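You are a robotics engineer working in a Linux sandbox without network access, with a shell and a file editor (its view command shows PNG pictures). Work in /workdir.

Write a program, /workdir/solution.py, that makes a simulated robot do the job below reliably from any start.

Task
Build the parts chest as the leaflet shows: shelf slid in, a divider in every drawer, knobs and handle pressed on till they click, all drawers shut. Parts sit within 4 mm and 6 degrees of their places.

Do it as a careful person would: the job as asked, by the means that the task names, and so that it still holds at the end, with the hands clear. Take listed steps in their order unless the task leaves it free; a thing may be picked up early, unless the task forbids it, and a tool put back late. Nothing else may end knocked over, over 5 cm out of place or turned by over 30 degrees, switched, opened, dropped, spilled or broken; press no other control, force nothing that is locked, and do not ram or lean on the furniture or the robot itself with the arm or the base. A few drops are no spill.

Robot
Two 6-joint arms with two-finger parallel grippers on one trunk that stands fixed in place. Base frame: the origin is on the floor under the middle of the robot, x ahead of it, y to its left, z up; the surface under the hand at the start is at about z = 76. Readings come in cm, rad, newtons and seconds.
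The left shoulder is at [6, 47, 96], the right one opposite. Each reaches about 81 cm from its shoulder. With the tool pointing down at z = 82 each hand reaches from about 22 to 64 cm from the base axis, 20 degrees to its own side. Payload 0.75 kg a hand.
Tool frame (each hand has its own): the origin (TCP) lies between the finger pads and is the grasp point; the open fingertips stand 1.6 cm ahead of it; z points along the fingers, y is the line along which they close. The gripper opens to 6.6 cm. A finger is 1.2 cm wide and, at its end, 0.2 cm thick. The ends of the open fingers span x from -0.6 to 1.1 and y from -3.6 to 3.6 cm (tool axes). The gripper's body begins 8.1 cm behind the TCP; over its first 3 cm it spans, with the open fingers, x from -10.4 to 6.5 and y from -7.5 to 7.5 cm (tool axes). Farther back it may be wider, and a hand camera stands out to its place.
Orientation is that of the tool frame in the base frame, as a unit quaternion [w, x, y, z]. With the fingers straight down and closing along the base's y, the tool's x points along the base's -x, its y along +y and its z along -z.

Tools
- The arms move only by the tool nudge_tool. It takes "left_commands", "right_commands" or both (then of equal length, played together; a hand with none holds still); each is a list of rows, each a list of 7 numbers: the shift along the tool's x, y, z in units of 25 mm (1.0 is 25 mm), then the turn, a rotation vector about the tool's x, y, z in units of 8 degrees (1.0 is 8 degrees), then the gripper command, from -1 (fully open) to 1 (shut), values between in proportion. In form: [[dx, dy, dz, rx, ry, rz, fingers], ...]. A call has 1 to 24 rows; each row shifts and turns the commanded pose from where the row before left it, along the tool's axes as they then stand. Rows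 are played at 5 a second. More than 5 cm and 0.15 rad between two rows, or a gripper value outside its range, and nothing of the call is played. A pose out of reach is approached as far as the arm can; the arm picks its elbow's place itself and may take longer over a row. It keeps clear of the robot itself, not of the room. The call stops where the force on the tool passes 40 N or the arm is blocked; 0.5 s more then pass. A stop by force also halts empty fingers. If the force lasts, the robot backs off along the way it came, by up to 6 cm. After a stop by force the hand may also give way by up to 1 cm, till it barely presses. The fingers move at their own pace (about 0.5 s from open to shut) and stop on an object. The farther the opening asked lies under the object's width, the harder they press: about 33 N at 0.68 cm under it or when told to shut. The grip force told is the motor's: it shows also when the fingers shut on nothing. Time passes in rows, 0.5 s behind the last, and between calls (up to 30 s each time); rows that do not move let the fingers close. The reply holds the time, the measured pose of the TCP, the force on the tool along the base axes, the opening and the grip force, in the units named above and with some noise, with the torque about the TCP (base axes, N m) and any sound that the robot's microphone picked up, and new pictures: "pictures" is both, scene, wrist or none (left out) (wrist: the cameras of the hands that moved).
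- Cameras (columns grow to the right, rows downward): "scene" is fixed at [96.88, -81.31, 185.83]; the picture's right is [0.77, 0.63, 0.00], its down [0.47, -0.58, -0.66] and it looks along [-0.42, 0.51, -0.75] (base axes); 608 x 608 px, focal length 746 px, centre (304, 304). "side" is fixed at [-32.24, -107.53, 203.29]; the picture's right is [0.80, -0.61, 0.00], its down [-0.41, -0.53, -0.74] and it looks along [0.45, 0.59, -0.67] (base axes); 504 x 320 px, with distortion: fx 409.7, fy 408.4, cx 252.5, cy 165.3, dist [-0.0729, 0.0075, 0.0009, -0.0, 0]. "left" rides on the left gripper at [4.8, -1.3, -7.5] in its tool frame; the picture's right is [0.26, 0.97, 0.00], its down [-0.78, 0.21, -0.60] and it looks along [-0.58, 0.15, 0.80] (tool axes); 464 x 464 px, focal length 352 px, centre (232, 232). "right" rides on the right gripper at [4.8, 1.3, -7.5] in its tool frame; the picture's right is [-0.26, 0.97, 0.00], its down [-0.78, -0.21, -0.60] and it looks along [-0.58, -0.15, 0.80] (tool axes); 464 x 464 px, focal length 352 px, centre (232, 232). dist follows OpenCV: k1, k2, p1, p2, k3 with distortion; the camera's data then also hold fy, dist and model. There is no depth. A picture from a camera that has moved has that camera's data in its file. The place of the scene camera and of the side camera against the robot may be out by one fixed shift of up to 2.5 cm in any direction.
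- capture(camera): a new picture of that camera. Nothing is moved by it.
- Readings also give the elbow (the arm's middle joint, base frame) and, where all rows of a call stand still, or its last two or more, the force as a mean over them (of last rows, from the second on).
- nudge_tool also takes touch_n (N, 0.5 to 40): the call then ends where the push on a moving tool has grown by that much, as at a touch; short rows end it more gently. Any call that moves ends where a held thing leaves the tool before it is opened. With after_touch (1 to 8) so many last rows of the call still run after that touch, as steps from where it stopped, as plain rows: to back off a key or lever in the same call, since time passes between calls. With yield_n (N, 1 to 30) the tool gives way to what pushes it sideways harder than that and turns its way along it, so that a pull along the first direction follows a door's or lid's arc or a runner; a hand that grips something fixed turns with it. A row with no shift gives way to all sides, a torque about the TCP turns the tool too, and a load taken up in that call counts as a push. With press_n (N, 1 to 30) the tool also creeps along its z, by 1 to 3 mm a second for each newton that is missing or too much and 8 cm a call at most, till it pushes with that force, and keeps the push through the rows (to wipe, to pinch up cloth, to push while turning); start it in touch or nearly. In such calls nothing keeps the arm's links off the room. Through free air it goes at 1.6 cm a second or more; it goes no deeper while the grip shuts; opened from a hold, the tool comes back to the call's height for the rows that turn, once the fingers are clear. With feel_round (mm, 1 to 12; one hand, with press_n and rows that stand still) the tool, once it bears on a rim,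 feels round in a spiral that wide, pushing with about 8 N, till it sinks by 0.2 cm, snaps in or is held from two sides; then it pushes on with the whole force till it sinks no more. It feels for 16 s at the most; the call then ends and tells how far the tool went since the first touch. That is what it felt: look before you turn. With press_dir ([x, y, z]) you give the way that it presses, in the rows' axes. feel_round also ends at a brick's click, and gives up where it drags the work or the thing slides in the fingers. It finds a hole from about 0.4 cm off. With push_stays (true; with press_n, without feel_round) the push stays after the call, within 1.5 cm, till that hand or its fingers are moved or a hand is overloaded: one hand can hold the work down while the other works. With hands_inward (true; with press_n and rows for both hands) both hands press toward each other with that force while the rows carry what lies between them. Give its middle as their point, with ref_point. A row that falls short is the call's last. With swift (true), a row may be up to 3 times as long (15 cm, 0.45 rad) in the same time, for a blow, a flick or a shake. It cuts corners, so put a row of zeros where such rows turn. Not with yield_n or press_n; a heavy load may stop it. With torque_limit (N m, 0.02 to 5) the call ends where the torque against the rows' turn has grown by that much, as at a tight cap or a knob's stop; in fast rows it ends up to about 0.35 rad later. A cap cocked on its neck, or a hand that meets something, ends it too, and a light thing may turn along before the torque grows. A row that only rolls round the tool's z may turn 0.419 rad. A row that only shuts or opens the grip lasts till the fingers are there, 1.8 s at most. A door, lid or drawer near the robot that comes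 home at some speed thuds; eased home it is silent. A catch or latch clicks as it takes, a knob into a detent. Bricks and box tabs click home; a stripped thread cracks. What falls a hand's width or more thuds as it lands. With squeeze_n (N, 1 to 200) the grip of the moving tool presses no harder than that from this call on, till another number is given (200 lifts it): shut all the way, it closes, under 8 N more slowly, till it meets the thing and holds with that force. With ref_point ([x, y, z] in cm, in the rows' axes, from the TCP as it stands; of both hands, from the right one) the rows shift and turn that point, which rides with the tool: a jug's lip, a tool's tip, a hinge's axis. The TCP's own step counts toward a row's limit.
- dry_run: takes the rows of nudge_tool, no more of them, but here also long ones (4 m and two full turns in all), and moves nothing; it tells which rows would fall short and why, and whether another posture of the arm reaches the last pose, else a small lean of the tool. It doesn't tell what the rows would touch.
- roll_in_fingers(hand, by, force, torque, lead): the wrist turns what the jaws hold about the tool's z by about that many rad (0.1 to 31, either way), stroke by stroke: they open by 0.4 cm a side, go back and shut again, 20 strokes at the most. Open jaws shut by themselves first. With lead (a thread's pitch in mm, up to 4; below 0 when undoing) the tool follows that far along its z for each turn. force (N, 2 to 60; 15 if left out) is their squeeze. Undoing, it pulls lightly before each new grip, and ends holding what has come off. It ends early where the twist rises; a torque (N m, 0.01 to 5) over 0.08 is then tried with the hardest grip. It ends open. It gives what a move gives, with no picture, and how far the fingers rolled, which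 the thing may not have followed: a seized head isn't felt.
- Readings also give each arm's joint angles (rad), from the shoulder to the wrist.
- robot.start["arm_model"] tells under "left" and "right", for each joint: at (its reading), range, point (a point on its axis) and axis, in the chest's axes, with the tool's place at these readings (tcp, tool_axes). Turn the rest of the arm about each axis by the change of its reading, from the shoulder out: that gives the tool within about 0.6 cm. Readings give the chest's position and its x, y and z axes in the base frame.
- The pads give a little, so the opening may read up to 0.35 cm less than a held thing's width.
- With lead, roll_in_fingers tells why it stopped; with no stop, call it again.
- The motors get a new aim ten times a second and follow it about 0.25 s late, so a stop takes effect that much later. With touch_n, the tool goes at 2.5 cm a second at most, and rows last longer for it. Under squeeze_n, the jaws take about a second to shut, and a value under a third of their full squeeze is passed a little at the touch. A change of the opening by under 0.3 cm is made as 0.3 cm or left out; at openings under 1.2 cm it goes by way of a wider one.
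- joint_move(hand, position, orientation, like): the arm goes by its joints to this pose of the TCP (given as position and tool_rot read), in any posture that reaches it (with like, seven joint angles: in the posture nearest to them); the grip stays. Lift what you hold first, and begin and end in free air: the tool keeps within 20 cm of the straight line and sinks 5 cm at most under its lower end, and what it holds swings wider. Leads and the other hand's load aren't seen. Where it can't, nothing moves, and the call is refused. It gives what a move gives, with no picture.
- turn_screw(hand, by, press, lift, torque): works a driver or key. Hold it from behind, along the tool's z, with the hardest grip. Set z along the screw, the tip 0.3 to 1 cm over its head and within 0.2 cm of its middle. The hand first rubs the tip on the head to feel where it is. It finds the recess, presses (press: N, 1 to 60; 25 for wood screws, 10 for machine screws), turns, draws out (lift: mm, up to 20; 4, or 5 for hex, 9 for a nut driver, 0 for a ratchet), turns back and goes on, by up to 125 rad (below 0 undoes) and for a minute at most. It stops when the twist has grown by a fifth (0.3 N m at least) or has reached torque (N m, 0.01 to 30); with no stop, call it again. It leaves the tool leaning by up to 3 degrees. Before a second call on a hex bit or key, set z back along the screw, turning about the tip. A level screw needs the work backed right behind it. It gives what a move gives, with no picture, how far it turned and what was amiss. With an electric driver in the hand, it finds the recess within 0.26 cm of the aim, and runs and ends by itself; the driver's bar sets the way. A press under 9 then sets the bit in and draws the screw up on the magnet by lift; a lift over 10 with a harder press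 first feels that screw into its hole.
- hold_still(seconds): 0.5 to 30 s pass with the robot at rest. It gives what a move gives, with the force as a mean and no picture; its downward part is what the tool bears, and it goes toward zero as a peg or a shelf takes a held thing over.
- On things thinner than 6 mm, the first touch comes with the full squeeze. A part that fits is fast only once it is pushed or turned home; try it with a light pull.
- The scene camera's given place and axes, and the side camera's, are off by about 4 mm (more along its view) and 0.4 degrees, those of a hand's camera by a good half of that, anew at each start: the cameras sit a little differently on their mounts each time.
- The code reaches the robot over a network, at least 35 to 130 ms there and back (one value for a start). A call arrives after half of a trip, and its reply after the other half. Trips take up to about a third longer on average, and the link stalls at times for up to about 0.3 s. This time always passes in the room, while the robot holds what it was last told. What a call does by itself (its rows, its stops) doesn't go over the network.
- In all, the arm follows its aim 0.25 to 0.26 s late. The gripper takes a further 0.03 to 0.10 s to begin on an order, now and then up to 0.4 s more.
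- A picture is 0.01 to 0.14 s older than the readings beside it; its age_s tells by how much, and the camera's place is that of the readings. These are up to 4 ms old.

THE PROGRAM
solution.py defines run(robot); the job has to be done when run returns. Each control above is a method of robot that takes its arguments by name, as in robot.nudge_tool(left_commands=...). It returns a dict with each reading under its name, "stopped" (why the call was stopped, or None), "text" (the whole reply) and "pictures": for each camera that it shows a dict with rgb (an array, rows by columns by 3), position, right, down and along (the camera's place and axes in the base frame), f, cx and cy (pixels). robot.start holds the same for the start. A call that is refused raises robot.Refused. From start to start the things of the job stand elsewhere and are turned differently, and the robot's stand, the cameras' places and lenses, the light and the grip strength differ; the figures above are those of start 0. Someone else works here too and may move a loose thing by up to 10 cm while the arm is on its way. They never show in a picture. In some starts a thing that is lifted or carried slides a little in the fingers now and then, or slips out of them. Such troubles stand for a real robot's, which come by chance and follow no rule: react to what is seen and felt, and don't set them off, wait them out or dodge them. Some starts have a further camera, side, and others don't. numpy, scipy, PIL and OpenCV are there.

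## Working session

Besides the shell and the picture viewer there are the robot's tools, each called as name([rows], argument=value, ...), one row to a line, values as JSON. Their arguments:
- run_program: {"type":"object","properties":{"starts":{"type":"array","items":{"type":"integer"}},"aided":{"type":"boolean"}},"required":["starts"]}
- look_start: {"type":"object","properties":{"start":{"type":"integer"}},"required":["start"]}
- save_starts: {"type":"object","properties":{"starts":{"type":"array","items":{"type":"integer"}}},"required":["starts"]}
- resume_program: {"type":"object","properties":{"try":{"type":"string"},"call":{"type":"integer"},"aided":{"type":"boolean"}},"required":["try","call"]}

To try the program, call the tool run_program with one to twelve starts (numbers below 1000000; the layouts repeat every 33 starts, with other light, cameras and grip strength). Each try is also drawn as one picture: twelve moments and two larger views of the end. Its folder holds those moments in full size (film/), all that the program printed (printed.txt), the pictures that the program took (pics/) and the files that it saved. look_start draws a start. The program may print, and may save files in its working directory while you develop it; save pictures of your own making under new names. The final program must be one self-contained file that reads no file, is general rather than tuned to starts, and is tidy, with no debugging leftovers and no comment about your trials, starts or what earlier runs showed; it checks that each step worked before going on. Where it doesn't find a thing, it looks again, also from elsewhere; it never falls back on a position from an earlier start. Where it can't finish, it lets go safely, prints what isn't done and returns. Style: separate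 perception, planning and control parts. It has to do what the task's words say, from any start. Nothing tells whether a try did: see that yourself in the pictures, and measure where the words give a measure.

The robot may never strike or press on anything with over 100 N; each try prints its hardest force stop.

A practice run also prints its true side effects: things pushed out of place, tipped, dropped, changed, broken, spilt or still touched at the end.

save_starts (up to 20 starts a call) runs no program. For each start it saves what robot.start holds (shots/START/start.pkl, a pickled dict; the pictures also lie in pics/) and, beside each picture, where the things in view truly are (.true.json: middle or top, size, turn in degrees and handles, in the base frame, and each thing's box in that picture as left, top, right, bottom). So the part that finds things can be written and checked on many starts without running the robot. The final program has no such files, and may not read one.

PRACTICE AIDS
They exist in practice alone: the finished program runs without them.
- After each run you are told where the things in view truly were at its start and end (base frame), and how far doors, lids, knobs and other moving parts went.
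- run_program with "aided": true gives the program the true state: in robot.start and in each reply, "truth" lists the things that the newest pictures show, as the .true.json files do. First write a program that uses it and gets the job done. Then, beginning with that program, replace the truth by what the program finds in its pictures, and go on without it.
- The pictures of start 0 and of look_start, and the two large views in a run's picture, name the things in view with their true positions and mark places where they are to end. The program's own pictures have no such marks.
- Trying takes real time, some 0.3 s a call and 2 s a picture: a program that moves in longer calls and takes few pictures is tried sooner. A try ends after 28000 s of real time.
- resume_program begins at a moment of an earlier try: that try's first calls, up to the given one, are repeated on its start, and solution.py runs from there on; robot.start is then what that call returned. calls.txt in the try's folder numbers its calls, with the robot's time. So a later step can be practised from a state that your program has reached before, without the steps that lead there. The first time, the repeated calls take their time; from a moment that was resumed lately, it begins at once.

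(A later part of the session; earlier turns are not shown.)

```bash
cd /workdir/dev; cat src/75* src/80* src/57*
```

```text
# ---------------------------------------------------------------------------
# Control: bringing a held part into its seat by sight
# ---------------------------------------------------------------------------

DITHER = [(0, 0), (0, 0), (1, 0), (-1, 0), (0, 1), (0, -1)]


class Docking:
    """Steers the part in a hand to its seat on a target that stands on the bench or is in the other hand.

    way is the direction in which it goes in, and lead its foremost point. The two arms' ideas of
    the room differ a little: anchor is the target's frame as the part's own hand sees it.
    """

    def __init__(self, worker, hand, target, seat, way, lead):
        self.worker, self.hand, self.part, self.target = worker, hand, hand.held, target
        self.seat, self.way, self.lead = seat, way, np.array(lead, float)
        self.anchor, self.doubt = target.frame, 1.0
        self.other = worker.other(hand)
        self.watched = self.other.held is target

    def goal(self, offset):
        """The tool's pose with the part at an offset from its seat."""
        return self.anchor @ shifted(self.seat, offset) @ inverse(self.hand.hold)

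    def offset(self):
        """How far the leading point is from its seated place, along the target's axes."""
        self.follow_target()
        here = inverse(self.anchor) @ self.hand.tool @ self.hand.hold
        return apply(here, self.lead) - apply(self.seat, self.lead)

    def follow_target(self):
        if self.other.held is self.target:
            frame = self.other.tool @ self.other.hold
            self.anchor, self.target.frame = frame @ inverse(self.target.frame) @ self.anchor, frame

    def post_watcher(self, offsets, sights, bearings):
        """Sends the free hand to look at some points of the target, best along one of the bearings."""
        hand, watcher, worker = self.hand, self.other, self.worker
        tools = [self.goal(offset) for offset in offsets]
        blockers = Solids(worker.world.placed(self.part) + self.part.placed(tools[0] @ hand.hold)
                          + [(hand_shape(round(hand.opening, 1)), tools[0])])
        bodies = [body_balls(hand.arm, tool, hand.opening) for tool in [hand.tool] + tools]
        watcher.set_opening(FULL_OPENING)
        with contextlib.suppress(NoWay):
            goal = plan_watch(watcher.arm, worker.relief(), blockers, bodies, apply(self.anchor, sights),
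                              [self.anchor[:3, :3] @ unit(bearing) for bearing in bearings])
            log("WATCH", dd(self.anchor, goal @ watcher.arm.mount)[:3])
            worker.go(watcher, goal)
            self.watched = True

    def sight(self, spread):
        """Measures the part and the target in the pictures of both hands; returns the pictures."""
        hand, other, part, target = self.hand, self.other, self.part, self.target
        views = self.worker.rig.look(*[hand, other][:1 + self.watched])
        self.follow_target()
        part.frame = hand.tool @ hand.hold
        slides = held_ways(hand.tool, part.frame, 0.15, 2 * DEG)
        moves = (held_ways(other.tool, target.frame, 0.15, 2 * DEG) if other.held is target
                 else level_ways(spread, 8 * spread * DEG) + tilting_ways(0.06, 0.15 * DEG))
        apart, none = free_ways(0.15 * self.doubt, 0.35 * DEG * self.doubt), np.zeros((6, 6))
        part_ways, target_ways = np.vstack([slides, none, none]), np.vstack([none, moves, none])
        anchor_ways = np.vstack([none, moves, ways_about(apart, part.frame, self.anchor)])
        sightings = []
        for view in views:
            if view.arm is hand.arm:
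                pair = [(part.look, part.frame, part_ways), (target.look, self.anchor, anchor_ways)]
            else:
                pair = [(part.look, target.frame @ inverse(self.anchor) @ part.frame,
                         np.vstack([slides, none, -apart])), (target.look, target.frame, target_ways)]
            others = self.worker.blockers(view, part, target)
            sightings += [(shape, frame, view, others + [before[:2]], ways)
                          for (shape, frame, ways), before in zip(pair, pair[::-1])]
        mix, qualities = fit_together(sightings)
        if not any(support > 0.55 and count >= 10 for support, count in qualities[1::2]):
            raise Failure(f"the {target.shape.name} is not seen where it was")
        part.frame = nudged(part.frame, mix @ part_ways)
        target.frame, self.anchor = nudged(target.frame, mix @ target_ways), nudged(self.anchor, mix @ anchor_ways)
        if not self.watched:
            target.frame = self.anchor
        hand.hold = inverse(hand.tool) @ part.frame
        if other.held is target:
            other.hold = inverse(other.tool) @ target.frame
        self.doubt = max(0.5, 0.7 * self.doubt)
        report(self, views)
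        return views

    def move(self, offset, step=0.8):
        self.follow_target()
        self.hand.move(self.goal(offset), step)

    def steer(self, offset):
        """Moves the part to an offset from its seat, with its leading point exactly on the line."""
        self.follow_target()
        self.hand.steer(self.goal(offset), 0.06, 6, 0.8, apply(self.hand.hold, self.lead),
                        self.anchor[:3, :3] @ self.way, 0.6 * DEG)
        log("steer", self.offset() - offset)

    def attempts(self, mouth, bite, play, rise=0 * Z):
        """Takes the leading point a bite past the mouth, which lies that far before the seat, time after time.

        Pauses whenever the point is seen past the mouth and off the line by less than play.
        """
        sideways = np.array([axis for axis in np.eye(3) if axis @ self.way == 0])
        for dither in DITHER:
            line = rise + 0.4 * play * (dither @ sideways)
            for gap, spread in ((0.8, 0.25), (0.35, 0.1)):
                self.sight(spread)
                self.steer(line - self.way * (mouth + gap))
            self.move(line - self.way * (mouth - bite), 0.4)
            self.sight(0.25)
            depth, aside = self.offset() @ self.way + mouth, sideways @ (self.offset() - rise)
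            log("ENTERED", round(depth, 2), "of", bite, aside)
            if depth > 0.5 * bite and np.linalg.norm(aside) < play:
                yield
            self.move(self.offset() - self.way * (self.offset() @ self.way + mouth + 1.2))
        raise Failure(f"the {self.part.shape.name} does not go in")

    def enter(self, mouth, bite, play, rise=0 * Z):
        next(self.attempts(mouth, bite, play, rise))

    def press(self, forces, twist=0.0):
        hands = [self.hand] + [self.other] * (self.other.held is self.target)
        point = apply(self.hand.tool @ self.hand.hold, self.lead)
        return self.worker.press(hands, self.anchor[:3, :3] @ self.way, point, forces, twist)

    def leave(self, short, retreat):
        """Lets go of the part, which is that much short of its seat, and draws the hand back."""
        hand = self.hand
        self.worker.world.fit(self.part, self.target, self.seat, -short * self.way)
        hand.refuge = hand.arm.within_reach(shifted(hand.tool, retreat))
        hand.release()
        hand.move(hand.refuge)
# ---------------------------------------------------------------------------
# Control: the steps of the leaflet
# ---------------------------------------------------------------------------

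HOME = 0.25
KNOB_FORCES, HANDLE_FORCES = (7, 13, 16.5, 19), (6, 13, 20, 26, 31, 36)
PATIENCE, MOST_STEPS = 7, 120


class Builder(Worker):
    """Fits the parts together."""

    def __init__(self, rig):
        super().__init__(rig)
        self.stations = Stations(self.world, self.left.arm, self.right.arm)
        self.checked = False

    def loose(self, shape, without=None):
        """The things of a shape that are not fitted anywhere and have no part of some other shape."""
        things = [thing for thing in self.world.all(shape) if not thing.parts(without)]
        if not things:
            raise Failure(f"no {shape.name} is found")
        return things

    @property
    def case(self):
        return self.loose(CASE)[0]

    def choose(self, things, worth):
        """The thing to do a step with. It counts as having failed until the step is done."""
        thing = self.stations.readiest(things, worth)
        thing.setbacks += 1
        return thing

    def gauge(self, part, target, view):
        """Measures how far a part is from being home; returns its target's frame as seen, or None."""
        frame = self.measure(target, view)
        short = fit_seated(part, target, frame, WAYS_IN[part.shape], view)
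        if short is None:
            return None
        part.home = short < HOME and part.shape is not HANDLE
        part.frame = shifted(part.seat, -WAYS_IN[part.shape] * max(short, 0.0))
        return frame

    def push_home(self, part, target):
        """Pushes a part with the shut fingertips until it is seen, or for the handle heard, to be home."""
        ways, unseen = [(arm, push) for arm in self.free_arms for push in PUSHES[part.shape]], 0
        if movable(target) and push_costs(ways, part, self.relief(target), target.frame[None]).min() == np.inf:
            self.shift(target, lambda relief, frames: push_costs(ways, part, relief, frames).min(1))
        for aside in (0, 0, 2.3, -2.3, 0):
            costs = push_costs(ways, part, self.relief(target), target.frame[None])[0]
            if costs.min() == np.inf:
                raise NoWay(f"no way to push the {part.shape.name} home")
            arm, push = ways[costs.argmin()]
            hand = self.rig.hands[arm.side]
            log("PUSH HOME", part.shape.name, hand.side, push.yaw, push.pitch, push.lean, costs.min())
            hand.set_opening(FULL_OPENING)
            lookout = target.frame @ push_poses(part, push, distance(part.frame, part.seat))[0]
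            frame = self.gauge(part, target, self.travel_and_look(hand, lookout))
            if part.home:
                return
            if frame is None:
                arm.setbacks[push] += 1
                unseen += 1
                if unseen == 3:
                    self.world.unfit(part, target)
                    break
                continue
            frame = frame @ pose(Y * aside * (part.shape is HANDLE))
            lookout, start, end = (frame @ tool for tool in push_poses(part, push, distance(part.frame, part.seat)))
            hand.open_to(0)
            hand.steer(start, 0.12, 4)
            if part.shape is HANDLE:
                hand.move(shifted(start, -0.6 * Z), 0.5)
                part.home = self.press([hand], -Z, apply(hand.tool, FINGERTIP), HANDLE_FORCES)
            else:
                hand.move(end, 0.5)
                log("pushed", dd(end, hand.tool))
            part.frame = part.seat
            hand.follow([straight(hand.tool, start, 2.0), straight(start, lookout, 2.0)])
            if part.home:
                return
        raise Failure(f"the {part.shape.name} does not go home")

    def slide_in(self, hand, seat, rise):
        """Sets the part in a hand into the case's front, as deep as the fingers can follow."""
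        part, case = hand.held, self.case
        docking = Docking(self, hand, case, seat, X, X * part.shape.high[0])
        mouth = mouth_depth(part.shape, seat)
        self.travel(hand, docking.goal(rise * Z - X * (mouth + 1.6)))
        if part.shape is SHELF:
            side = self.other(hand).arm.sign
            sights = [(CASE_FRONT - back, side * 8.2, seat[2, 3] + z) for back in (0.1, 1.5) for z in (0.7, 2, 3.5)]
            docking.post_watcher([-X * mouth, -X * 2], sights, [(1, -0.5 * side, -0.5)])
        docking.enter(mouth, 0.9, 0.5, rise * Z)
        short = shortfall(seat @ inverse(hand.hold), hand.grip.opening)
        docking.move(rise / 2 * Z - X * short)
        docking.move(-X * short)
        docking.sight(0.25)
        log("SLID", docking.offset(), -short)
        if -docking.offset()[0] > mouth - part.shape.high[0] - 0.5:
            raise Failure(f"the {part.shape.name} sticks in the case")
        docking.leave(-docking.offset()[0], case.frame[:3, :3] @ (-3.0, 0, 2.5))

    def fit_shelf(self):
        shelf, case = self.loose(SHELF)[0], self.case
        case.setbacks += 1
        self.shift(case, self.stations.case_for_shelf)
        hand = self.fetch(shelf, self.stations.shelf_ways(self.relief(case, shelf), case))
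        if hand.grip.yaw:
            hand.hold = turned(hand.hold)
        self.slide_in(hand, SHELF_SEAT, 0.4)

    def divider_ways(self, hand):
        """The divider that the hand holds or can best take, and the ways to take it."""
        if hand.held:
            return hand.held, [(hand.arm, hand.grip, 0.0)]
        divider = self.choose(self.loose(DIVIDER), lambda relief, frames: np.full(1, np.inf))
        costs = grip_costs(hand.arm, self.relief(divider), divider.frame[None], DIVIDER_GRIPS)[0]
        if costs.min() == np.inf:
            self.make_room_at(divider, functools.partial(readiness, [(hand.arm, grip, 0.0) for grip in DIVIDER_GRIPS]))
        return divider, finite_ways(hand.arm, DIVIDER_GRIPS, costs)

    def store_drawers(self):
        """Clears the middle of the bench of the drawers that wait for their knobs."""
        for drawer in self.world.all(DRAWER):
            if drawer.fitted and not drawer.parts(KNOB) and drawer.frame[1, 3] < STORE_Y - 2:
                self.shift(drawer, self.stations.stored(self.stations.holding_ways))

    def fit_divider(self):
        hand = self.right
        self.store_drawers()
        divider, ways = self.divider_ways(hand)
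        if not ways:
            return

        def worth(relief, frames):
            return self.stations.dividing_costs(ways, relief, frames).min(1)

        drawer = self.choose(self.loose(DRAWER, DIVIDER), worth)
        self.shift(drawer, worth)
        relief = self.relief(drawer, divider)
        if not hand.held:
            self.take(hand, divider, ways[self.stations.dividing_costs(ways, relief, drawer.frame[None]).argmin()][1])
        seat = twins(DIVIDER_SEAT)[divider_costs(hand.arm, relief, drawer.frame[None], hand.grip).argmin()]
        mouth = DRAWER_TOP - GROOVE[2]
        docking = Docking(self, hand, drawer, seat, -Z, 0 * Z)
        self.travel(hand, docking.goal(Z * (mouth + 1.5)))
        sights = [(GROOVE[0] + x, y, DRAWER_TOP + 0.2) for x in (-0.5, 0.5) for y in (-2.4, 0, 2.4)]
        docking.post_watcher([Z * mouth, 0 * Z], sights, [(1, 0, -0.7), (-1, 0, -0.7)])
        evidence = [facing_evidence(drawer, docking.anchor if view.arm is hand.arm else drawer.frame, [view],
                                    self.blockers(view, drawer)) for view in docking.sight(0.3)]
        log("FACING", np.round(evidence, 1))
        if sum(evidence) < 0:
            drawer.frame, docking.anchor, docking.seat = map(turned, (drawer.frame, docking.anchor, seat))
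        docking.enter(mouth, 1.3, 0.25)
        docking.move(-Z * 0.05, 0.5)
        log("DOWN", docking.offset())
        docking.leave(HOME, hovering(hand.tool)[:3, 3] - hand.tool[:3, 3])
        self.gauge(divider, drawer, self.rig.views(hand.open_to(FULL_OPENING, pictures="wrist"))[0])

    def fit_knob(self):
        stations = self.stations
        drawer = self.choose(self.loose(DRAWER, KNOB), functools.partial(readiness, stations.holding_ways))
        self.shift(drawer, functools.partial(readiness, stations.holding_ways))
        knob = self.choose(self.loose(KNOB), functools.partial(readiness, stations.knob_ways))
        presser = self.fetch(knob, stations.knob_ways)
        holder, grip = self.best_way(drawer, stations.holding_ways)
        frame, seat = plan_meeting(holder.arm, presser.arm, self.relief(drawer), self.world.edge, grip.pose, presser.grip.pose)
        log("MEET", desc(frame), dd(KNOB_SEAT, seat))
        waiting = frame @ seat @ presser.grip.pose
        self.travel(presser, shifted(waiting, Y * (-18 - waiting[1, 3]) + Z))
        self.take(holder, drawer, grip)
        self.measure_hold(holder, self.travel_and_look(holder, frame @ inverse(holder.hold)))
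        docking = Docking(self, presser, drawer, seat, X, X * PIN_LENGTH)
        self.travel(presser, docking.goal(-X * 4))
        docking.sight(0.25)
        docking.steer(-X * (PIN_LENGTH + 1.5))
        for _ in docking.attempts(PIN_LENGTH, 0.6, 0.3):
            if docking.press(KNOB_FORCES, 5 * DEG):
                break
            fingers = apply(inverse(presser.hold), finger_points(round(presser.opening, 1)))
            if fingers[np.abs(fingers[:, 2]) < 2.5, 0].max() > 0:
                raise Failure("the knob has slid too far back between the fingers")
        docking.seat = KNOB_SEAT
        docking.leave(0, Z - 5 * drawer.frame[:3, 0])
        self.park(presser)
        self.put_down(holder, stations.stored(stations.sliding_ways))

    def fit_drawer(self):
        case = self.case
        if not case.parts(DRAWER):
            self.shift(case, self.stations.case_for_drawers)
        if not all(part.home for part in case.fitted):
            return
        bay = next(bay for bay in BAYS if all(part.seat is not bay for part in case.fitted))
        ways = self.stations.bay_ways(self.relief(case), case, bay)
        if not ways:
            return self.make_room_at(case, lambda relief, frames: slide_costs(
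                self.left.arm, relief, frames, DRAWER, [bay], DRAWER_GRIPS).min(1))
        drawer = self.choose(self.loose(DRAWER), functools.partial(readiness, ways))
        self.slide_in(self.fetch(drawer, ways), bay, 0.27)

    def fit_handle(self):
        handle, case = self.loose(HANDLE)[0], self.case
        relief = self.relief(handle)
        hand = self.fetch(handle, self.stations.handle_ways(relief, case))
        hand.hold = twins(hand.hold)[handle_costs(hand.arm, relief, case.frame[None], hand.grip).argmin()]
        docking = Docking(self, hand, case, HANDLE_SEAT, -Z, -Z * HANDLE_PIN)
        self.travel(hand, docking.goal(Z * 3))
        sights = [(x, y, SOCKET_TOP + 0.4) for x in (-0.6, 0.6) for y in (-SOCKET_Y, SOCKET_Y)]
        gripped = np.sign(inverse(hand.hold)[1, 3])
        docking.post_watcher([Z, 0 * Z], sights, [(x, gripped, -0.8) for x in (-0.8, 0.8)])
        docking.sight(0.3)
        docking.enter(HANDLE_PIN, 0.5, 0.3)
        clicked = docking.press(HANDLE_FORCES[:2])
        docking.leave(0 if clicked else HOME, Z - 4 * hand.tool[:3, 2])

    def check_drawers(self):
        """Has every drawer looked at once more."""
        for drawer in self.case.parts(DRAWER):
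            drawer.home = False
        self.checked = True

    def undone(self):
        """The steps that are left, each with its name, in the leaflet's order."""
        holders = self.world.things + self.world.lost
        holders += [part for thing in holders for part in thing.parts(DRAWER)]
        steps = []
        for shape, step in ((SHELF, self.fit_shelf), (DIVIDER, self.fit_divider), (KNOB, self.fit_knob),
                            (DRAWER, self.fit_drawer), (HANDLE, self.fit_handle)):
            fitted = [(part, target) for target in holders for part in target.parts(shape)]
            steps += [(f"pushing a {shape.name} home", functools.partial(self.push_home, part, target))
                      for part, target in fitted if not part.home]
            steps += [(f"fitting a {shape.name}", step)] * (STOCK[shape] - len(fitted))
        return steps + [("checking that the drawers are shut", self.check_drawers)] * (not self.checked)

    def build(self):
        """Does the steps one by one. After a failure it looks the bench over and goes on from what it finds."""
        failures, recovery = 0, self.survey
        for _ in range(MOST_STEPS):
            if not self.undone() or failures >= PATIENCE:
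                return
            try:
                if recovery:
                    recovery()
                name, step = self.undone()[0]
                log("=====", name)
                step()
                failures, recovery = 0, None
                self.forget_setbacks()
            except Failure as failure:
                log("FAILURE", failure, where())
                failures, recovery = failures + 1, self.regroup if self.world.edge else self.survey

    def forget_setbacks(self):
        for hand in self.hands:
            hand.arm.setbacks.clear()
        for thing in self.world.things:
            thing.setbacks = 0


def run(robot):
    builder = Builder(Rig(robot))
    builder.build()
    builder.let_go()
    left = collections.Counter(name for name, _ in builder.undone())
    print("Not done: " + ", ".join(f"{name} ({count})" for name, count in left.items()) if left else "The chest is built.")
# ---------------------------------------------------------------------------
# Planning: where the parts belong and how the hands get them there
# ---------------------------------------------------------------------------

SHELF_SEAT = pose((0.05, 0, CASE_LEDGE))
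DIVIDER_SEAT = pose(GROOVE)
KNOB_SEAT = pose(HOLE)
BAYS = [pose((0, y, z + 0.06)) for z in (CASE_FLOOR, CASE_LEDGE + SHELF_PLATE) for y in (-BAY_PITCH, 0, BAY_PITCH)]
HANDLE_SEAT = pose((0, 0, SOCKET_TOP))
MOUTH_GAP = 1.0


def twins(seat):
    """The seats of a part that is the same either way round."""
    return [seat, turned(seat)]


def shortfall(tool, opening):
    """How far a tool pose, given in the case's frame, has to be drawn back to stay before the case's front."""
    fingers, balls = apply(tool, finger_points(round(opening, 1))), apply(tool, BALLS) + BALL_RADIUS * (X - Z)
    points = np.vstack([fingers[fingers[:, 2] < CASE_TOP + 1], balls[balls[:, 2] < SOCKET_TOP]])
    return max(0.0, np.max(points[:, 0], initial=-np.inf) - CASE_FRONT + 0.4)


def mouth_depth(shape, seat):
    """How far a part slides from where its back meets the case's front to its seat."""
    return seat[0, 3] + shape.high[0] - CASE_FRONT


def slide_stations(shape, seat, grip):
    """Tool poses in the case's frame at which a part starts to slide in and at which it is let go."""
    tool = seat @ grip.pose
    short = shortfall(tool, grip.opening)
    if seat[0, 3] - short < CASE_FRONT + 1.0:
        return []
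    return [shifted(tool, -X * back) for back in (mouth_depth(shape, seat) + MOUTH_GAP, short)]


def station_costs(arm, relief, targets, stations, opening):
    """For each frame of the target, the cost of working at the most awkward of some tool poses on it."""
    if not stations:
        return np.full(len(targets), np.inf)
    costs = np.max([arm.strain(targets @ station) for station in stations], axis=0)
    reached = np.flatnonzero(costs < np.inf)
    costs[reached] += np.max([relief.crowding(targets[reached] @ station, opening) for station in stations], axis=0)
    return costs


def slide_costs(arm, relief, cases, shape, seats, grips):
    """The cost of sliding a part into the case: a row for each frame of the case and a column for each grip."""
    costs = np.stack([np.min([station_costs(arm, relief, cases, slide_stations(shape, seat, grip), grip.opening)
                              for seat in seats], axis=0) for grip in grips], 1)
    reached = np.flatnonzero(costs.min(1) < np.inf)
    waiting = shifted(seats[0], -X * (mouth_depth(shape, seats[0]) + 2 * MOUTH_GAP) + 0.7 * Z)
    load = np.vstack([shape.underside] + [apply(KNOB_SEAT, KNOB.underside)] * (shape is DRAWER))
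    costs[reached[~relief.clears(cases[reached] @ waiting, load, 0.8)]] = np.inf
    return costs


def handle_costs(arm, relief, cases, grip):
    """The cost of setting the handle on cases at these frames: a column for each way round."""
    return np.stack([station_costs(arm, relief, cases, [shifted(seat @ grip.pose, Z * z) for z in (0.3, 3)], grip.opening)
                     for seat in twins(HANDLE_SEAT)], 1)


def divider_costs(arm, relief, drawers, grip):
    """The cost of setting a divider into drawers at these frames: a column for each way round."""
    seated = [drawers @ seat @ grip.pose for seat in twins(DIVIDER_SEAT)]
    return np.stack([np.maximum(pose_costs(arm, relief, tools, grip.opening), arm.strain(shifted(tools, Z * (DRAWER_TOP + 2))))
                     for tools in seated], 1)


def plan_watch(arm, relief, blockers, bodies, sights, bearings):
    """A pose from which an open hand's camera sees most of some points, best along one of the bearings.

    blockers are the solids that may hide them, bodies the balls of the other arm that it has to keep off.
    """
    middle = sights.mean(0)
    options = list(itertools.product(np.arange(-180, 180, 15) * DEG, (-10, 5, 20, 35), (0, -25, 25), (17, 21, 26, 32)))
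    tools = np.array([pose(axes=tool_axes(yaw, pitch * DEG, lean * DEG)) for yaw, pitch, lean, _ in options])
    reach = np.array([option[3] for option in options])
    rays = (tools @ arm.mount)[:, :3, :3] @ unit([0, -0.12, 1])
    eyes = middle - rays * reach[:, None]
    tools[:, :3, 3] = eyes - tools[:, :3, :3] @ arm.mount[:3, 3]
    costs = arm.strain(tools) + reach / 4 + 6 * (1 - np.max(rays @ np.transpose(bearings), axis=1))
    costs[~relief.clears_hand(tools, 6.6, 1.6, 1.6)] = np.inf
    best = (np.inf, None)
    for index in np.argsort(costs):
        if costs[index] >= best[0]:
            break
        gap = min(gap_between(body_balls(arm, tools[index], 6.6), body) for body in bodies)
        if gap > 4:
            best = min(best, (costs[index] + 12 * blockers.hide(eyes[index], sights).mean(), index))
    if best[1] is None:
        raise NoWay(f"the {arm.side} hand finds no place to watch from")
    return tools[best[1]]


def meeting_rolls(drawer_tool, knob_tool):
    """The rolls of the knob at which the two hands pass each other, with a cost for each.

    The tools' poses are given in the frames of the parts that they hold.
    """
    holder = body_balls(None, drawer_tool, 5.1)
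    gaps = {roll: gap_between(holder, body_balls(None, KNOB_SEAT @ pose(axes=rot_x(roll * DEG)) @ knob_tool, 3.2))
            for roll in (-60, -45, -30, 30, 45, 60)}
    return [(roll, abs(roll) / 25 + max(0.0, 4.0 - gap)) for roll, gap in gaps.items() if gap > 2.0]


def plan_meeting(holder, presser, relief, edge, drawer_tool, knob_tool):
    """Where in the air two hands best press a knob on: the drawer's frame and the knob's seat."""
    level = np.array([flat_pose(x, y, yaw * DEG, TABLE_Z + height) for x in edge + np.array([4, 7, 10, 13])
                      for y in (0, 8, 16) for yaw in range(60, 121, 15) for height in (4.5, 6.5, 9, 13)])
    best = (np.inf, None, None)
    for (roll, cost), share in itertools.product(meeting_rolls(drawer_tool, knob_tool), (0, 0.5)):
        frames = level @ pose(axes=rot_x(-share * roll * DEG))
        seat = KNOB_SEAT @ pose(axes=rot_x(roll * DEG))
        totals = (cost + share + (frames[:, 2, 3] - TABLE_Z) / 3 + 3 * ramp(frames[:, 0, 3], edge + 9, edge + 4)
                  + station_costs(holder, relief, frames, [drawer_tool, shifted(drawer_tool, -3 * X)], 6.6)
                  + station_costs(presser, relief, frames, [shifted(seat @ knob_tool, X * x) for x in (-4, 3)], 3.2))
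        totals[~relief.clears(frames, DRAWER.underside, 1.2, floor=1.2)] = np.inf
        best = min(best, (totals.min(), frames[totals.argmin()], seat), key=lambda entry: entry[0])
    if best[0] == np.inf:
        raise NoWay("no room for the hands to meet")
    return best[1:]
```

```bash
cd /workdir/dev; cat src/50* src/52* src/55* src/58*
```

```text
# ---------------------------------------------------------------------------
# Planning: what is in the way
# ---------------------------------------------------------------------------


class Relief:
    """The height of all that stands on the bench, on a grid."""

    CELL, CORNER, SIZE = 0.2, np.array([26.0, -80.0]), (310, 780)

    def __init__(self, world, *without):
        self.heights = np.maximum(self.patches(world.clutter, 60, 15), self.patches(world.blind, 2 * KNOB_RADIUS, 3))
        slabs = []
        for shape, frame in world.placed(*without):
            boxes = zip(shape.centres, shape.halves)
            if shape is LEAFLET:
                boxes = [((4, 0, z), (4, 21, 1)) for z in range(1, 31, 2)]
            elif shape is DRAWER:
                boxes = [(shape.middle, shape.high - shape.middle)]
            for centre, half in boxes:
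                corners = apply(frame, centre + half * np.array(list(itertools.product((-1, 1), repeat=3))))
                slabs.append((corners[:, 2].max() - TABLE_Z, corners[:, :2]))
        standing = np.zeros_like(self.heights)
        for height, outline in sorted(slabs, key=lambda slab: slab[0]):
            cells = np.round((outline - self.CORNER) / self.CELL * 16).astype(np.int32)
            cv2.fillConvexPoly(standing, cv2.convexHull(cells), float(height), shift=4)
        self.heights = np.maximum(self.heights, standing)
        self.widened = {}

    def patches(self, places, height, size):
        heights = np.zeros(self.SIZE[::-1], np.float32)
        heights[tuple(self.cells(places)[::-1])] = height
        return cv2.dilate(heights, np.ones((size, size), np.uint8))

    def cells(self, points):
        return [np.clip((points[..., axis] - self.CORNER[axis]) / self.CELL + 0.5, 0, self.SIZE[axis] - 1)
                .astype(np.int32) for axis in (0, 1)]

    def under(self, points, reach):
        """The greatest height within a level distance of each point."""
        radius = round(reach / self.CELL)
        if radius not in self.widened:
            disc = cv2.getStructuringElement(cv2.MORPH_ELLIPSE, (2 * radius + 1,) * 2)
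            self.widened[radius] = cv2.dilate(self.heights, disc)
        columns, rows = self.cells(points)
        return self.widened[radius][rows, columns]

    def clears(self, frames, points, margin, radius=0.0, floor=0.0):
        """For each frame, whether balls round these of its points keep a margin from the things.

        From the bare bench they need only keep the distance floor.
        """
        points = apply_each(frames, points)
        heights = self.under(points, margin + radius)
        return np.all(points[..., 2] - radius - TABLE_Z >= np.where(heights > 0, heights + margin, floor), axis=1)

    def clears_hand(self, tools, opening, margin, floor=0.0):
        return (self.clears(tools, finger_points(round(opening, 1)), margin, floor=floor)
                & self.clears(tools, BALLS, 0.3 + margin, BALL_RADIUS, 0.5))

    def crowding(self, tools, opening):
        """A cost for the hand's nearness to things, infinite where it would touch them."""
        costs = np.where(self.clears_hand(tools, opening, 0.0), 4.0, np.inf)
        for margin, cost in ((0.4, 1.2), (1.0, 0.0)):
            fits = np.flatnonzero(costs < np.inf)
            costs[fits[self.clears_hand(tools[fits], opening, margin)]] = cost
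        return costs
# ---------------------------------------------------------------------------
# Planning: the ways to hold each part
# ---------------------------------------------------------------------------


class Grip:
    """The tool's pose in a part's frame, given by the fingertips' place and angles in degrees.

    The hand may lean at the approach; the part then rights itself in the fingers.
    They close to the width, or to at most the slack more.
    """

    def __init__(self, tips, yaw, pitch, width, opening, cost=0.0, lean=0.0, slack=0.0, resting=np.eye(4)):
        self.pose, self.approach = (inverse(resting) @ pose(tips, tool_axes(yaw * DEG, pitch * DEG, angle * DEG))
                                    @ pose(-FINGERTIP) for angle in (0, lean))
        self.tips, self.yaw, self.pitch, self.lean = np.array(tips, float), yaw, pitch, lean
        self.width, self.slack, self.opening, self.cost = width, slack, opening, cost

    def price(self, arm):
        return self.cost + 1.5 * arm.setbacks[self]


def lowest_tips(pitch, gap):
    """The height of the fingertips' middle when their lower corner is a gap above a surface."""
    return gap + 0.5 * abs(math.sin(pitch * DEG))


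CASE_GRIPS = [Grip((0, y, CASE_TOP + lowest_tips(pitch, 0.05)), yaw, pitch, 1.4, 3.2,
                   pitch / 25 + abs(math.cos(yaw * DEG)))
              for y in (-SOCKET_Y, SOCKET_Y) for yaw in range(0, 360, 30) for pitch in (0, 20, 35)]

SHELF_GRIPS = [Grip((x * math.cos(yaw * DEG), y, SHELF_PLATE + lowest_tips(pitch, 0.15 + abs(lean) / 60)), yaw, pitch,
                    0.12, 2.0, abs(lean) / 2.5 + abs(x) / 5 + 2 * (pitch > 45), lean, abs(lean) / 35)
               for y in (-RIB_Y, RIB_Y) for yaw in (0, 180) for lean in (0, -8, 8, -16, 16, -24, 24, -31, 31)
               for x, pitch in ((0, 0), (0, 20), (0, 40), (-2.7, 25), (-2.7, 40), (-2.7, 50))
               if abs(lean) < 20 or pitch < 30]

DIVIDER_GRIPS = [Grip((0, 0, DIVIDER_TOP - 1.1), yaw, pitch, 0.16, 1.8, pitch / 20)
                 for yaw in (90, -90) for pitch in (0, 15, 30)]

DRAWER_GRIPS = [Grip((x * math.cos(yaw * DEG), 0, z), yaw, pitch, 5.1, 6.2, abs(x) / 5 + (z > 2) * 2 + (pitch < 0))
                for yaw in (0, 180) for z in (1.4, 2.4)
                for x, pitch in ((2.3, -20), (2.3, 0), (0, 0), (0.5, 20), (1, 40), (-2.6, 25), (-2.6, 42))]

WALL_GRIPS = [Grip((x, math.sin(yaw * DEG), DRAWER_TOP - 1.1), yaw, pitch, 0.12, 2.0, 7)
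              for x in (-4.1, 4.1) for yaw in (-90, 90) for pitch in (0, 25, 45)]


def knob_grip(yaw, pitch, opening, cost, gap=0.2, slack=0.0):
    middle = -X * (1.1 - 0.65 * abs(math.sin(yaw * DEG)))
    ahead = 0.4 * math.sin(pitch * DEG) * rot_z(yaw * DEG)[:, 0]
    return Grip(middle + ahead + Z * (lowest_tips(pitch, gap) - KNOB_RADIUS), yaw, pitch, 1.6, opening, cost, slack=slack)


KNOB_GRIPS = [knob_grip(yaw, pitch, opening, (pitch < 0) + (opening < 3))
              for yaw in (0, 180) for pitch in (-20, 0, 22, 40) for opening in (3.2, 2.4)]
ROUGH_KNOB_GRIPS = ([knob_grip(yaw, pitch, 3.4, 3 + pitch / 20 + 2 * (yaw % 90 == 60), slack=0.9)
                     for yaw in range(0, 360, 30) if yaw % 180 for pitch in (0, 25, 40, 49)]
                    + [knob_grip(yaw, 49, 3.2, 3) for yaw in (0, 180)]
                    + [knob_grip(yaw, pitch, 1.9, 6, gap=0.5) for yaw in (0, 180) for pitch in (0, 20)])

LEG_GRIPS = [Grip((BAR_Z - 0.95 + 0.35 * math.sin(pitch * DEG), y, lowest_tips(pitch, 0.05)), yaw,
                  pitch * math.cos(yaw * DEG), 0.95, 2.0, (25 - pitch) / 10, resting=HANDLE_LYING)
             for y in (-SOCKET_Y, SOCKET_Y) for yaw in (0, 180) for pitch in (15, 25)]
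LYING_GRIPS = ([Grip((0, y, lowest_tips(pitch, 0.05)), yaw, pitch, 0.93, 2.4, abs(y) / 2 + pitch / 20, resting=HANDLE_LYING)
                for y in (-1.8, 0, 1.8) for yaw in (-90, 90) for pitch in (0, 20, 40)]
               + [Grip((BAR_Z - 0.95 + 0.35 * math.sin(pitch * DEG) * math.cos(yaw * DEG), y, lowest_tips(pitch, 0.05)),
                       yaw, pitch, 0.95, 2.0, 2 + pitch / 20, slack=0.2, resting=HANDLE_LYING)
                  for y in (-SOCKET_Y, SOCKET_Y) for yaw in (0, 180) for pitch in (0, 20, 40)])
BAR_GRIPS = [Grip((0, 0, BAR_Z - 0.9), yaw, pitch, 0.93, 2.6, abs(pitch) / 20)
             for yaw in (-90, 90) for pitch in (-15, 0, 15, 30)]

GRIPS = {CASE: CASE_GRIPS, SHELF: SHELF_GRIPS, DIVIDER: DIVIDER_GRIPS, DRAWER: DRAWER_GRIPS,
         KNOB: KNOB_GRIPS + ROUGH_KNOB_GRIPS, HANDLE: LEG_GRIPS + LYING_GRIPS + BAR_GRIPS}
STANCES = {KNOB: [pose(Z * KNOB_RADIUS)], HANDLE: [HANDLE_LYING, HANDLE_STANDING]}

# Where the shut fingertips bear on a part to push it home
PUSHES = {SHELF: [Grip((-4.7, y, -0.4), 0, pitch, 0, 0, abs(pitch - 36) / 10) for y in (-RIB_Y, RIB_Y) for pitch in (36, 45)],
          DRAWER: [Grip((-DRAWER_END - KNOB_LENGTH - 0.4, 0, 1.5), 0, pitch, 0, 0, abs(pitch - 36) / 10)
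                   for pitch in (36, 45)],
          DIVIDER: [Grip(Z * DIVIDER_TOP, yaw, pitch, 0, 0, pitch / 10) for yaw in (0, 180) for pitch in (0, 15)],
          HANDLE: [Grip(Z * BAR_Z - WIRE_RADIUS * tool_axes(yaw * DEG, pitch * DEG)[:, 2], yaw, pitch, 0, 0,
                        abs(pitch) / 8 + abs(lean) / 15, lean)
                   for yaw in (0, 180) for pitch in (-10, 0, 10, 20) for lean in (0, -20, 20)]}


def grips_for(thing):
    """A drawer can also be taken by an end wall that has no knob."""
    walls = [grip for grip in WALL_GRIPS if thing.shape is DRAWER and (grip.tips[0] > 0 or not thing.parts(KNOB))]
    return GRIPS[thing.shape] + walls
# ---------------------------------------------------------------------------
# Planning: routes by which parts get from grip to grip, and the hands' paths
# ---------------------------------------------------------------------------

HOVER = 3.5
MOVE_PRICE = 8.0


class NoWay(Failure):
    """Planning finds no way."""


def movable(thing):
    return thing.shape in PARTS and thing.shape is not DIVIDER and not thing.parts(DRAWER)


def hovering(tools, height=HOVER):
    """The poses from which the hand goes down to these."""
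    return shifted(tools, height * (0.5 * Z - 0.5 * tools[..., :3, 2]))


def clearing_height(thing, grip):
    """The height of hovering at which the fingertips are just above the thing that they are to take."""
    return 3.8 if thing.shape is DRAWER and grip.width > 1 else 1.9


def pose_costs(arm, relief, tools, opening):
    """What it costs a hand to come down to each pose."""
    costs = arm.strain(tools)
    reached = np.flatnonzero(costs < np.inf)
    above = hovering(tools[reached])
    costs[reached] = np.maximum(costs[reached], arm.strain(above)) + relief.crowding(tools[reached], opening)
    costs[reached[~relief.clears_hand(above, opening, 0.4)]] = np.inf
    return costs


def putting_costs(arm, relief, tools, opening):
    """A thing is not put down where a hand could only just take it again."""
    costs = pose_costs(arm, relief, tools, opening)
    return np.where(costs < 7, costs, np.inf)


def grip_costs(arm, relief, frames, grips):
    """A table of costs, with a row for each frame of the part and a column for each grip."""
    return np.stack([pose_costs(arm, relief, frames @ grip.approach, grip.opening) + grip.price(arm)
                     for grip in grips], 1)


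def way_costs(ways, relief, frames):
    """For each frame of a part, the costs of the ways (arm, grip, cost of going on) to take it."""
    return np.stack([pose_costs(arm, relief, frames @ grip.approach, grip.opening) + grip.price(arm) + onward
                     for arm, grip, onward in ways], 1)


def readiness(ways, relief, frames):
    return way_costs(ways, relief, frames).min(1)


def away_from(places, reach):
    def worth(relief, frames):
        gaps = np.min([np.linalg.norm(frames[:, :2, 3] - place[:2, 3], axis=1) for place in places], axis=0)
        return np.where(gaps > reach, 0.0, np.inf)
    return worth


def before_case(case, points):
    """Which points lie in the space before the case's front, where parts are slid in."""
    local = apply(inverse(case), points)
    return (local[..., 0] < 0) & (local[..., 0] > -21) & (np.abs(local[..., 1]) < 12.5)


def free_spots(world, relief, thing, step=2.0):
    """Frames at which the thing can be put down on the bare bench, and a cost for the tight, far or hindering ones."""
    stance = max(STANCES.get(thing.shape, [np.eye(4)]), key=lambda frame: frame[2, :3] @ thing.frame[2, :3])
    places = np.stack(np.meshgrid(np.arange(world.edge + 3, 68, step), np.arange(-62, 62, step)), -1).reshape(-1, 2)
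    places = np.c_[places, np.zeros(len(places))]
    places = places[relief.under(places, 1.0) == 0]
    frames = np.vstack([shifted(np.tile(flat_pose(0, 0, yaw * DEG) @ stance, (len(places), 1, 1)), places)
                        for yaw in range(0, 360, 15 if thing.shape is CASE else 30)])
    points = apply_each(frames, thing.underside)
    free = (points[..., 0].min(1) > world.edge + 1.0) & (relief.under(points, 0.8).max(1) == 0)
    frames, points = frames[free], points[free]
    costs = (2.5 * (relief.under(points, 2.0).max(1) > 0) + 1.0 * (points[..., 0].min(1) < world.edge + 3)
             + np.linalg.norm(frames[:, :3, 3] - thing.frame[:3, 3], axis=1) / 12)
    for case in world.all(CASE):
        if case is not thing:
            costs += 4.0 * before_case(case.frame, points).any(1)
    return frames, costs


def plan_move(arms, world, thing, worth):
    """The first move (arm, grip, spot) of the cheapest route to a good place, or None to leave the thing be.

    worth gives the cost of going on from each of an array of frames, among the things of a relief.
    """
    relief = Relief(world, thing)
    unlucky = MOVE_PRICE * max(0, thing.setbacks - 2)
    staying = worth(relief, thing.frame[None])[0] + unlucky
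    if staying < MOVE_PRICE:
        return None
    holds = [(arm, grip) for arm in arms for grip in grips_for(thing)]
    taking = np.array([grip_costs(arm, relief, thing.frame[None], [grip])[0, 0] for arm, grip in holds])
    spots, spot_costs = free_spots(world, relief, thing)
    near = np.linalg.norm(spots[:, :2, 3] - thing.frame[:2, 3], axis=1) < 4
    to_go = worth(relief, spots) + spot_costs + MOVE_PRICE + unlucky * near

    def costs_at(chosen, wanted):
        table = np.full((len(spots), len(holds)), np.inf)
        for index in np.flatnonzero(wanted):
            arm, grip = holds[index]
            table[chosen, index] = putting_costs(arm, relief, spots[chosen] @ grip.pose, grip.opening) + grip.price(arm)
        return table

    totals = taking + costs_at(to_go < np.inf, taking < np.inf) + to_go[:, None]
    if min(staying, np.min(totals, initial=np.inf)) > 2.5 * MOVE_PRICE and taking.min() < np.inf:
        costs = costs_at(slice(None), (taking < np.inf) | [grip.cost < 3 for _, grip in holds])
        for _ in range(3):
            onward = np.min(costs + to_go[:, None], axis=0, initial=np.inf)
            to_go = np.minimum(to_go, np.min(costs + onward, axis=1) + spot_costs + MOVE_PRICE)
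        totals = taking + costs + to_go[:, None]
    if min(staying, np.min(totals, initial=np.inf)) == np.inf:
        raise NoWay(f"no way to bring the {thing.shape.name} where it is needed")
    if staying <= np.min(totals, initial=np.inf):
        return None
    spot, hold = np.unravel_index(totals.argmin(), totals.shape)
    return (*holds[hold], spots[spot])


def plan_room(world, thing, others, plan):
    """One of some others that hinders a plan for a thing, and the worth of the places that it might go to.

    They are thought away, first singly and then more and more, until the plan works.
    """
    others = sorted(others, key=lambda other: distance(other.frame, thing.frame) + 20 * (other.shape is CASE))
    trial = copy.copy(world)
    for gone in [[other] for other in others] + [others[:count] for count in range(2, len(others) + 1)]:
        trial.things = [kept for kept in world.things if kept not in gone]
        with contextlib.suppress(NoWay):
            move, other = plan(trial), gone[-1]
            places = [thing.frame, other.frame] + ([move[2]] if move else [])
            return other, away_from(places, 5 + np.linalg.norm(other.shape.high[:2]) + np.linalg.norm(thing.shape.high[:2]))
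    raise NoWay(f"no way to bring the {thing.shape.name} where it is needed")


def setting_down(frames, hold, opening):
    """Tool poses at which a held thing rests at these frames, or as near as the bench lets the fingers go."""
    tools = frames @ inverse(hold)
    lowest = apply_each(tools, finger_points(round(opening, 1)))[..., 2].min(1)
    return shifted(tools, np.maximum(TABLE_Z + 0.03 - lowest, 0)[:, None] * Z)


def plan_put(arm, world, thing, hold, opening, worth):
    """The best spot at which a hand can put down what it holds."""
    relief = Relief(world, thing)
    spots, costs = free_spots(world, relief, thing)
    putting = pose_costs(arm, relief, setting_down(spots, hold, opening), opening)
    costs += putting + 3 * MOVE_PRICE * (putting > 7)
    good = np.flatnonzero(costs < np.inf)
    if not len(good):
        raise NoWay(f"no room to put down the {thing.shape.name}")
    if worth:
        costs[good] += np.minimum(worth(relief, spots[good]), 3 * MOVE_PRICE)
    return spots[costs.argmin()]


def straight(start, end, step=3.5):
    whole = difference(start, end)
    count = int(max(np.linalg.norm(whole[:3]) / step, np.linalg.norm(whole[3:]) / 0.13)) + 1
    return np.array([nudged(start, whole * (index + 1) / count) for index in range(count)])


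def sweeps(arm, start, end):
    """Ways between two poses that turn about the vertical, the short and the long way round."""
    turn = end[:3, :3] @ start[:3, :3].T
    short = math.atan2(turn[1, 0] - turn[0, 1], turn[0, 0] + turn[1, 1])
    tilt = rotation_vector(rot_z(-short) @ turn)
    for angle in (short, short - math.copysign(2 * math.pi, short)):
        count = int(max(distance(start, end) / 3.5, (abs(angle) + np.linalg.norm(tilt)) / 0.13)) + 1
        tools = [pose(start[:3, 3] + share * (end[:3, 3] - start[:3, 3]),
                      rot_z(share * angle) @ rotation(share * tilt) @ start[:3, :3])
                 for share in np.arange(1, count + 1) / count]
        yield np.array([arm.within_reach(tool, 59.8) for tool in tools[:-1]] + [end])


def swing(arm, start, end):
    """The way between two poses on which all joints turn evenly."""
    first, last = arm.solve(start), arm.solve(end)
    if np.isnan([first, last]).any():
        return end[None]
    count = int(np.sum(np.abs(last - first) * (14, 14, 10, 5, 7, 5))) + 1
    return np.array([arm.forward(first + (last - first) * (index + 1) / count) for index in range(count)])


def halved(start, tools):
    """The poses of a way from a start together with those halfway between them."""
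    return np.vstack([tools, (np.vstack([start[None], tools[:-1]]) + tools) / 2])


def body_balls(arm, tool, opening):
    """Centres and radii of balls that cover a hand and, if its arm is given, the forearm."""
    fingers = finger_points(round(opening, 1))
    centres = [apply(tool, BALLS), apply(tool, fingers)]
    radii = [np.full(len(BALLS), BALL_RADIUS), np.zeros(len(fingers))]
    if arm is not None:
        elbow, wrist = arm.chain(arm.solve(tool))[2][2:4]
        centres.append(np.linspace(wrist, elbow, 8))
        radii.append(np.full(8, 4.5))
    return np.vstack(centres), np.concatenate(radii)


def gap_between(first, second):
    (centres_a, radii_a), (centres_b, radii_b) = first, second
    return float(np.nanmin(np.linalg.norm(centres_a[:, None] - centres_b, axis=2) - radii_a[:, None] - radii_b))


def plan_path(arm, relief, other, start, goal, opening, load=None, level_load=False):
    """Tool poses from start to goal over the things between: the legs in free air, and those that go on among things.

    other are the balls of the other arm. load is the underside of what the hand holds, in the tool's frame.
    """
    def clear(tools, margin):
        free = relief.clears_hand(tools, opening, margin, margin)
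        return free if load is None else free & relief.clears(tools, load, margin, floor=min(margin, 0.8))

    def gap(tools):
        return min(gap_between(body_balls(arm, tool, opening), other) for tool in tools)

    def smooth(tools):
        q = arm.solve(tools)
        return np.all(arm.room(q[1:]) > 0.02) and np.all(np.abs(np.diff(q, axis=0)) < 0.5) and np.all(q[1:, 4] > 0.1)

    def stops(end, margin):
        """The end and the poses above it or nearer the shoulder, that are in free air and in a clear line with it."""
        inward = unit((arm.shoulder - end[:3, 3]) * (1, 1, 0))
        poses = [arm.within_reach(shifted(end, Z * rise + inward * back))
                 for rise in (1.5, 3, 5, 8, 12, 17, 24) for back in (0, 5, 13)]
        lines = [straight(end, stop, 1.0) for stop, free in zip(poses, clear(np.array(poses), margin)) if free]
        return ([end] * bool(clear(end[None], margin)[0])
                + [line[-1] for line in lines if smooth(line) and clear(line[1:], 0.0).all()])

    def length(pair):
        corners = (start, *pair, goal)
        return sum(1.5 * math.sqrt(gone) + gone for gone in map(distance, corners, corners[1:]))

    least_gap = min(3.0, gap([start, goal]) - 0.5)
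    for margin in (1.4, 0.6):
        for up, over in sorted(itertools.product(stops(start, margin), stops(goal, margin)), key=length):
            for middle in itertools.chain(sweeps(arm, up, over), [] if level_load else [swing(arm, up, over)]):
                if clear(halved(up, middle), margin).all() and smooth(np.vstack([up[None], middle])):
                    crossing = [straight(start, up)] * (up is not start) + [middle]
                    landing = [straight(over, goal)] * (over is not goal)
                    if gap(np.vstack(crossing + landing)) > least_gap:
                        return crossing, landing
    raise NoWay(f"no clear path for the {arm.side} hand")
# ---------------------------------------------------------------------------
# Planning: where things have to stand for each step, and which hand takes them how
# ---------------------------------------------------------------------------

STORE_Y, WATCHED_Y = 17.0, -15.0
WAYS_IN = {SHELF: X, DRAWER: X, DIVIDER: -Z, HANDLE: -Z}


def finite_ways(arm, grips, costs):
    return [(arm, grip, cost) for grip, cost in zip(grips, costs) if cost < np.inf]


def push_poses(part, push, short):
    """Tool poses on a part's target: to look at the part from, to start pushing at and to end at."""
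    start, end = (shifted(part.seat @ push.approach, -WAYS_IN[part.shape] * back) for back in (short + 0.6, -0.3))
    return hovering(shifted(start, -WAYS_IN[part.shape] * 1.2)), start, end


def push_costs(ways, part, relief, targets):
    """The cost of pushing a part home: a row for each frame of its target and a column for each way (arm, push)."""
    return np.stack([station_costs(arm, relief, targets, push_poses(part, push, distance(part.frame, part.seat)), 1.0)
                     + push.price(arm) for arm, push in ways], 1)


class Stations:
    """The costs of the places at which the steps may be done, and the ways (arm, grip, cost of going on) to do them.

    The right arm fits the shelf, the dividers and the knobs; the left one holds the drawers and slides them in.
    """

    def __init__(self, world, left, right):
        self.world, self.left, self.right = world, left, right

    def case_for_drawers(self, relief, frames):
        """Once filled the case stays, so the handle has to be set on there too, and must not lie close to it."""
        costs = 1.5 * np.max([slide_costs(self.left, relief, frames, DRAWER, [bay], DRAWER_GRIPS[5:6])[:, 0]
                              for bay in BAYS[:3:2]], axis=0)
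        good = np.flatnonzero(costs < np.inf)
        arms, cases = (self.left, self.right), frames[good]
        grips = BAR_GRIPS if any(handle.frame[2, 2] > 0.5 for handle in self.world.all(HANDLE)) else LEG_GRIPS
        costs[good] += 0.7 * np.min([handle_costs(arm, relief, cases, grip) for arm in arms for grip in grips], (0, 2))
        costs[good] += 0.3 * np.min([arm.strain(cases @ shifted(HANDLE_SEAT @ push.approach, 4 * Z)) + push.cost
                                     for arm in arms for push in PUSHES[HANDLE]], axis=0)
        for handle in self.world.all(HANDLE):
            costs[good] += 12 * ramp(np.linalg.norm(cases[:, :2, 3] - handle.frame[:2, 3], axis=1), 19, 13)
        return costs

    def case_for_shelf(self, relief, frames):
        """The left hand has to be able to look into the case's front."""
        costs = 1.5 * slide_costs(self.right, relief, frames, SHELF, [SHELF_SEAT], SHELF_GRIPS[3:5]).max(1)
        costs[(frames[:, 1, 3] < WATCHED_Y) | (frames[:, 1, 0] > 0.6)] = np.inf
        good = np.flatnonzero(costs < np.inf)
        costs[good] += np.minimum(self.case_for_drawers(relief, frames[good]), MOVE_PRICE)
        return costs

    def shelf_ways(self, relief, case):
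        costs = slide_costs(self.right, relief, case.frame[None], SHELF, twins(SHELF_SEAT), SHELF_GRIPS)[0]
        return finite_ways(self.right, SHELF_GRIPS, costs)

    def dividing_costs(self, ways, relief, drawers):
        costs = np.stack([divider_costs(arm, relief, drawers, grip).min(1) + cost for arm, grip, cost in ways], 1)
        return np.where(drawers[:, 1:2, 3] > WATCHED_Y, costs, np.inf)

    def stored(self, ways):
        return lambda relief, frames: readiness(ways, relief, frames) + 2 * MOVE_PRICE * (frames[:, 1, 3] < STORE_Y)

    @property
    def holding_ways(self):
        """A drawer that gets its knob is held at its back, best with the camera looking at its front."""
        return [(self.left, grip, 10.0 * (grip.yaw == 0)) for grip in DRAWER_GRIPS
                if grip.tips[0] > 2 and grip.tips[2] < 2 and grip.pitch in (-20, 42)]

    @property
    def knob_ways(self):
        return [(self.right, grip, (grip.pitch - 22) / 6) for grip in KNOB_GRIPS if grip.yaw == 0 and grip.pitch >= 20]

    @property
    def sliding_ways(self):
        return [(self.left, grip, 0.0) for grip in DRAWER_GRIPS[5:7]]

    def bay_ways(self, relief, case, bay):
        costs = slide_costs(self.left, relief, case.frame[None], DRAWER, [bay], DRAWER_GRIPS)[0]
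        return finite_ways(self.left, DRAWER_GRIPS, costs)

    def handle_ways(self, relief, case):
        grips = LEG_GRIPS + BAR_GRIPS
        return [way for arm in (self.left, self.right) for way in finite_ways(
            arm, grips, [handle_costs(arm, relief, case.frame[None], grip).min() for grip in grips])]

    def readiest(self, things, worth):
        """The thing that stands best for a step, or else the one that is easiest to move."""
        def rank(thing):
            relief, frames = Relief(self.world, thing), thing.frame[None]
            ease = min(grip_costs(arm, relief, frames, grips_for(thing)).min() for arm in (self.left, self.right))
            return min(worth(relief, frames)[0], 2 * MOVE_PRICE + ease + thing.frame[1, 3] / 20) + 3 * thing.setbacks
        return min(things, key=rank)
```

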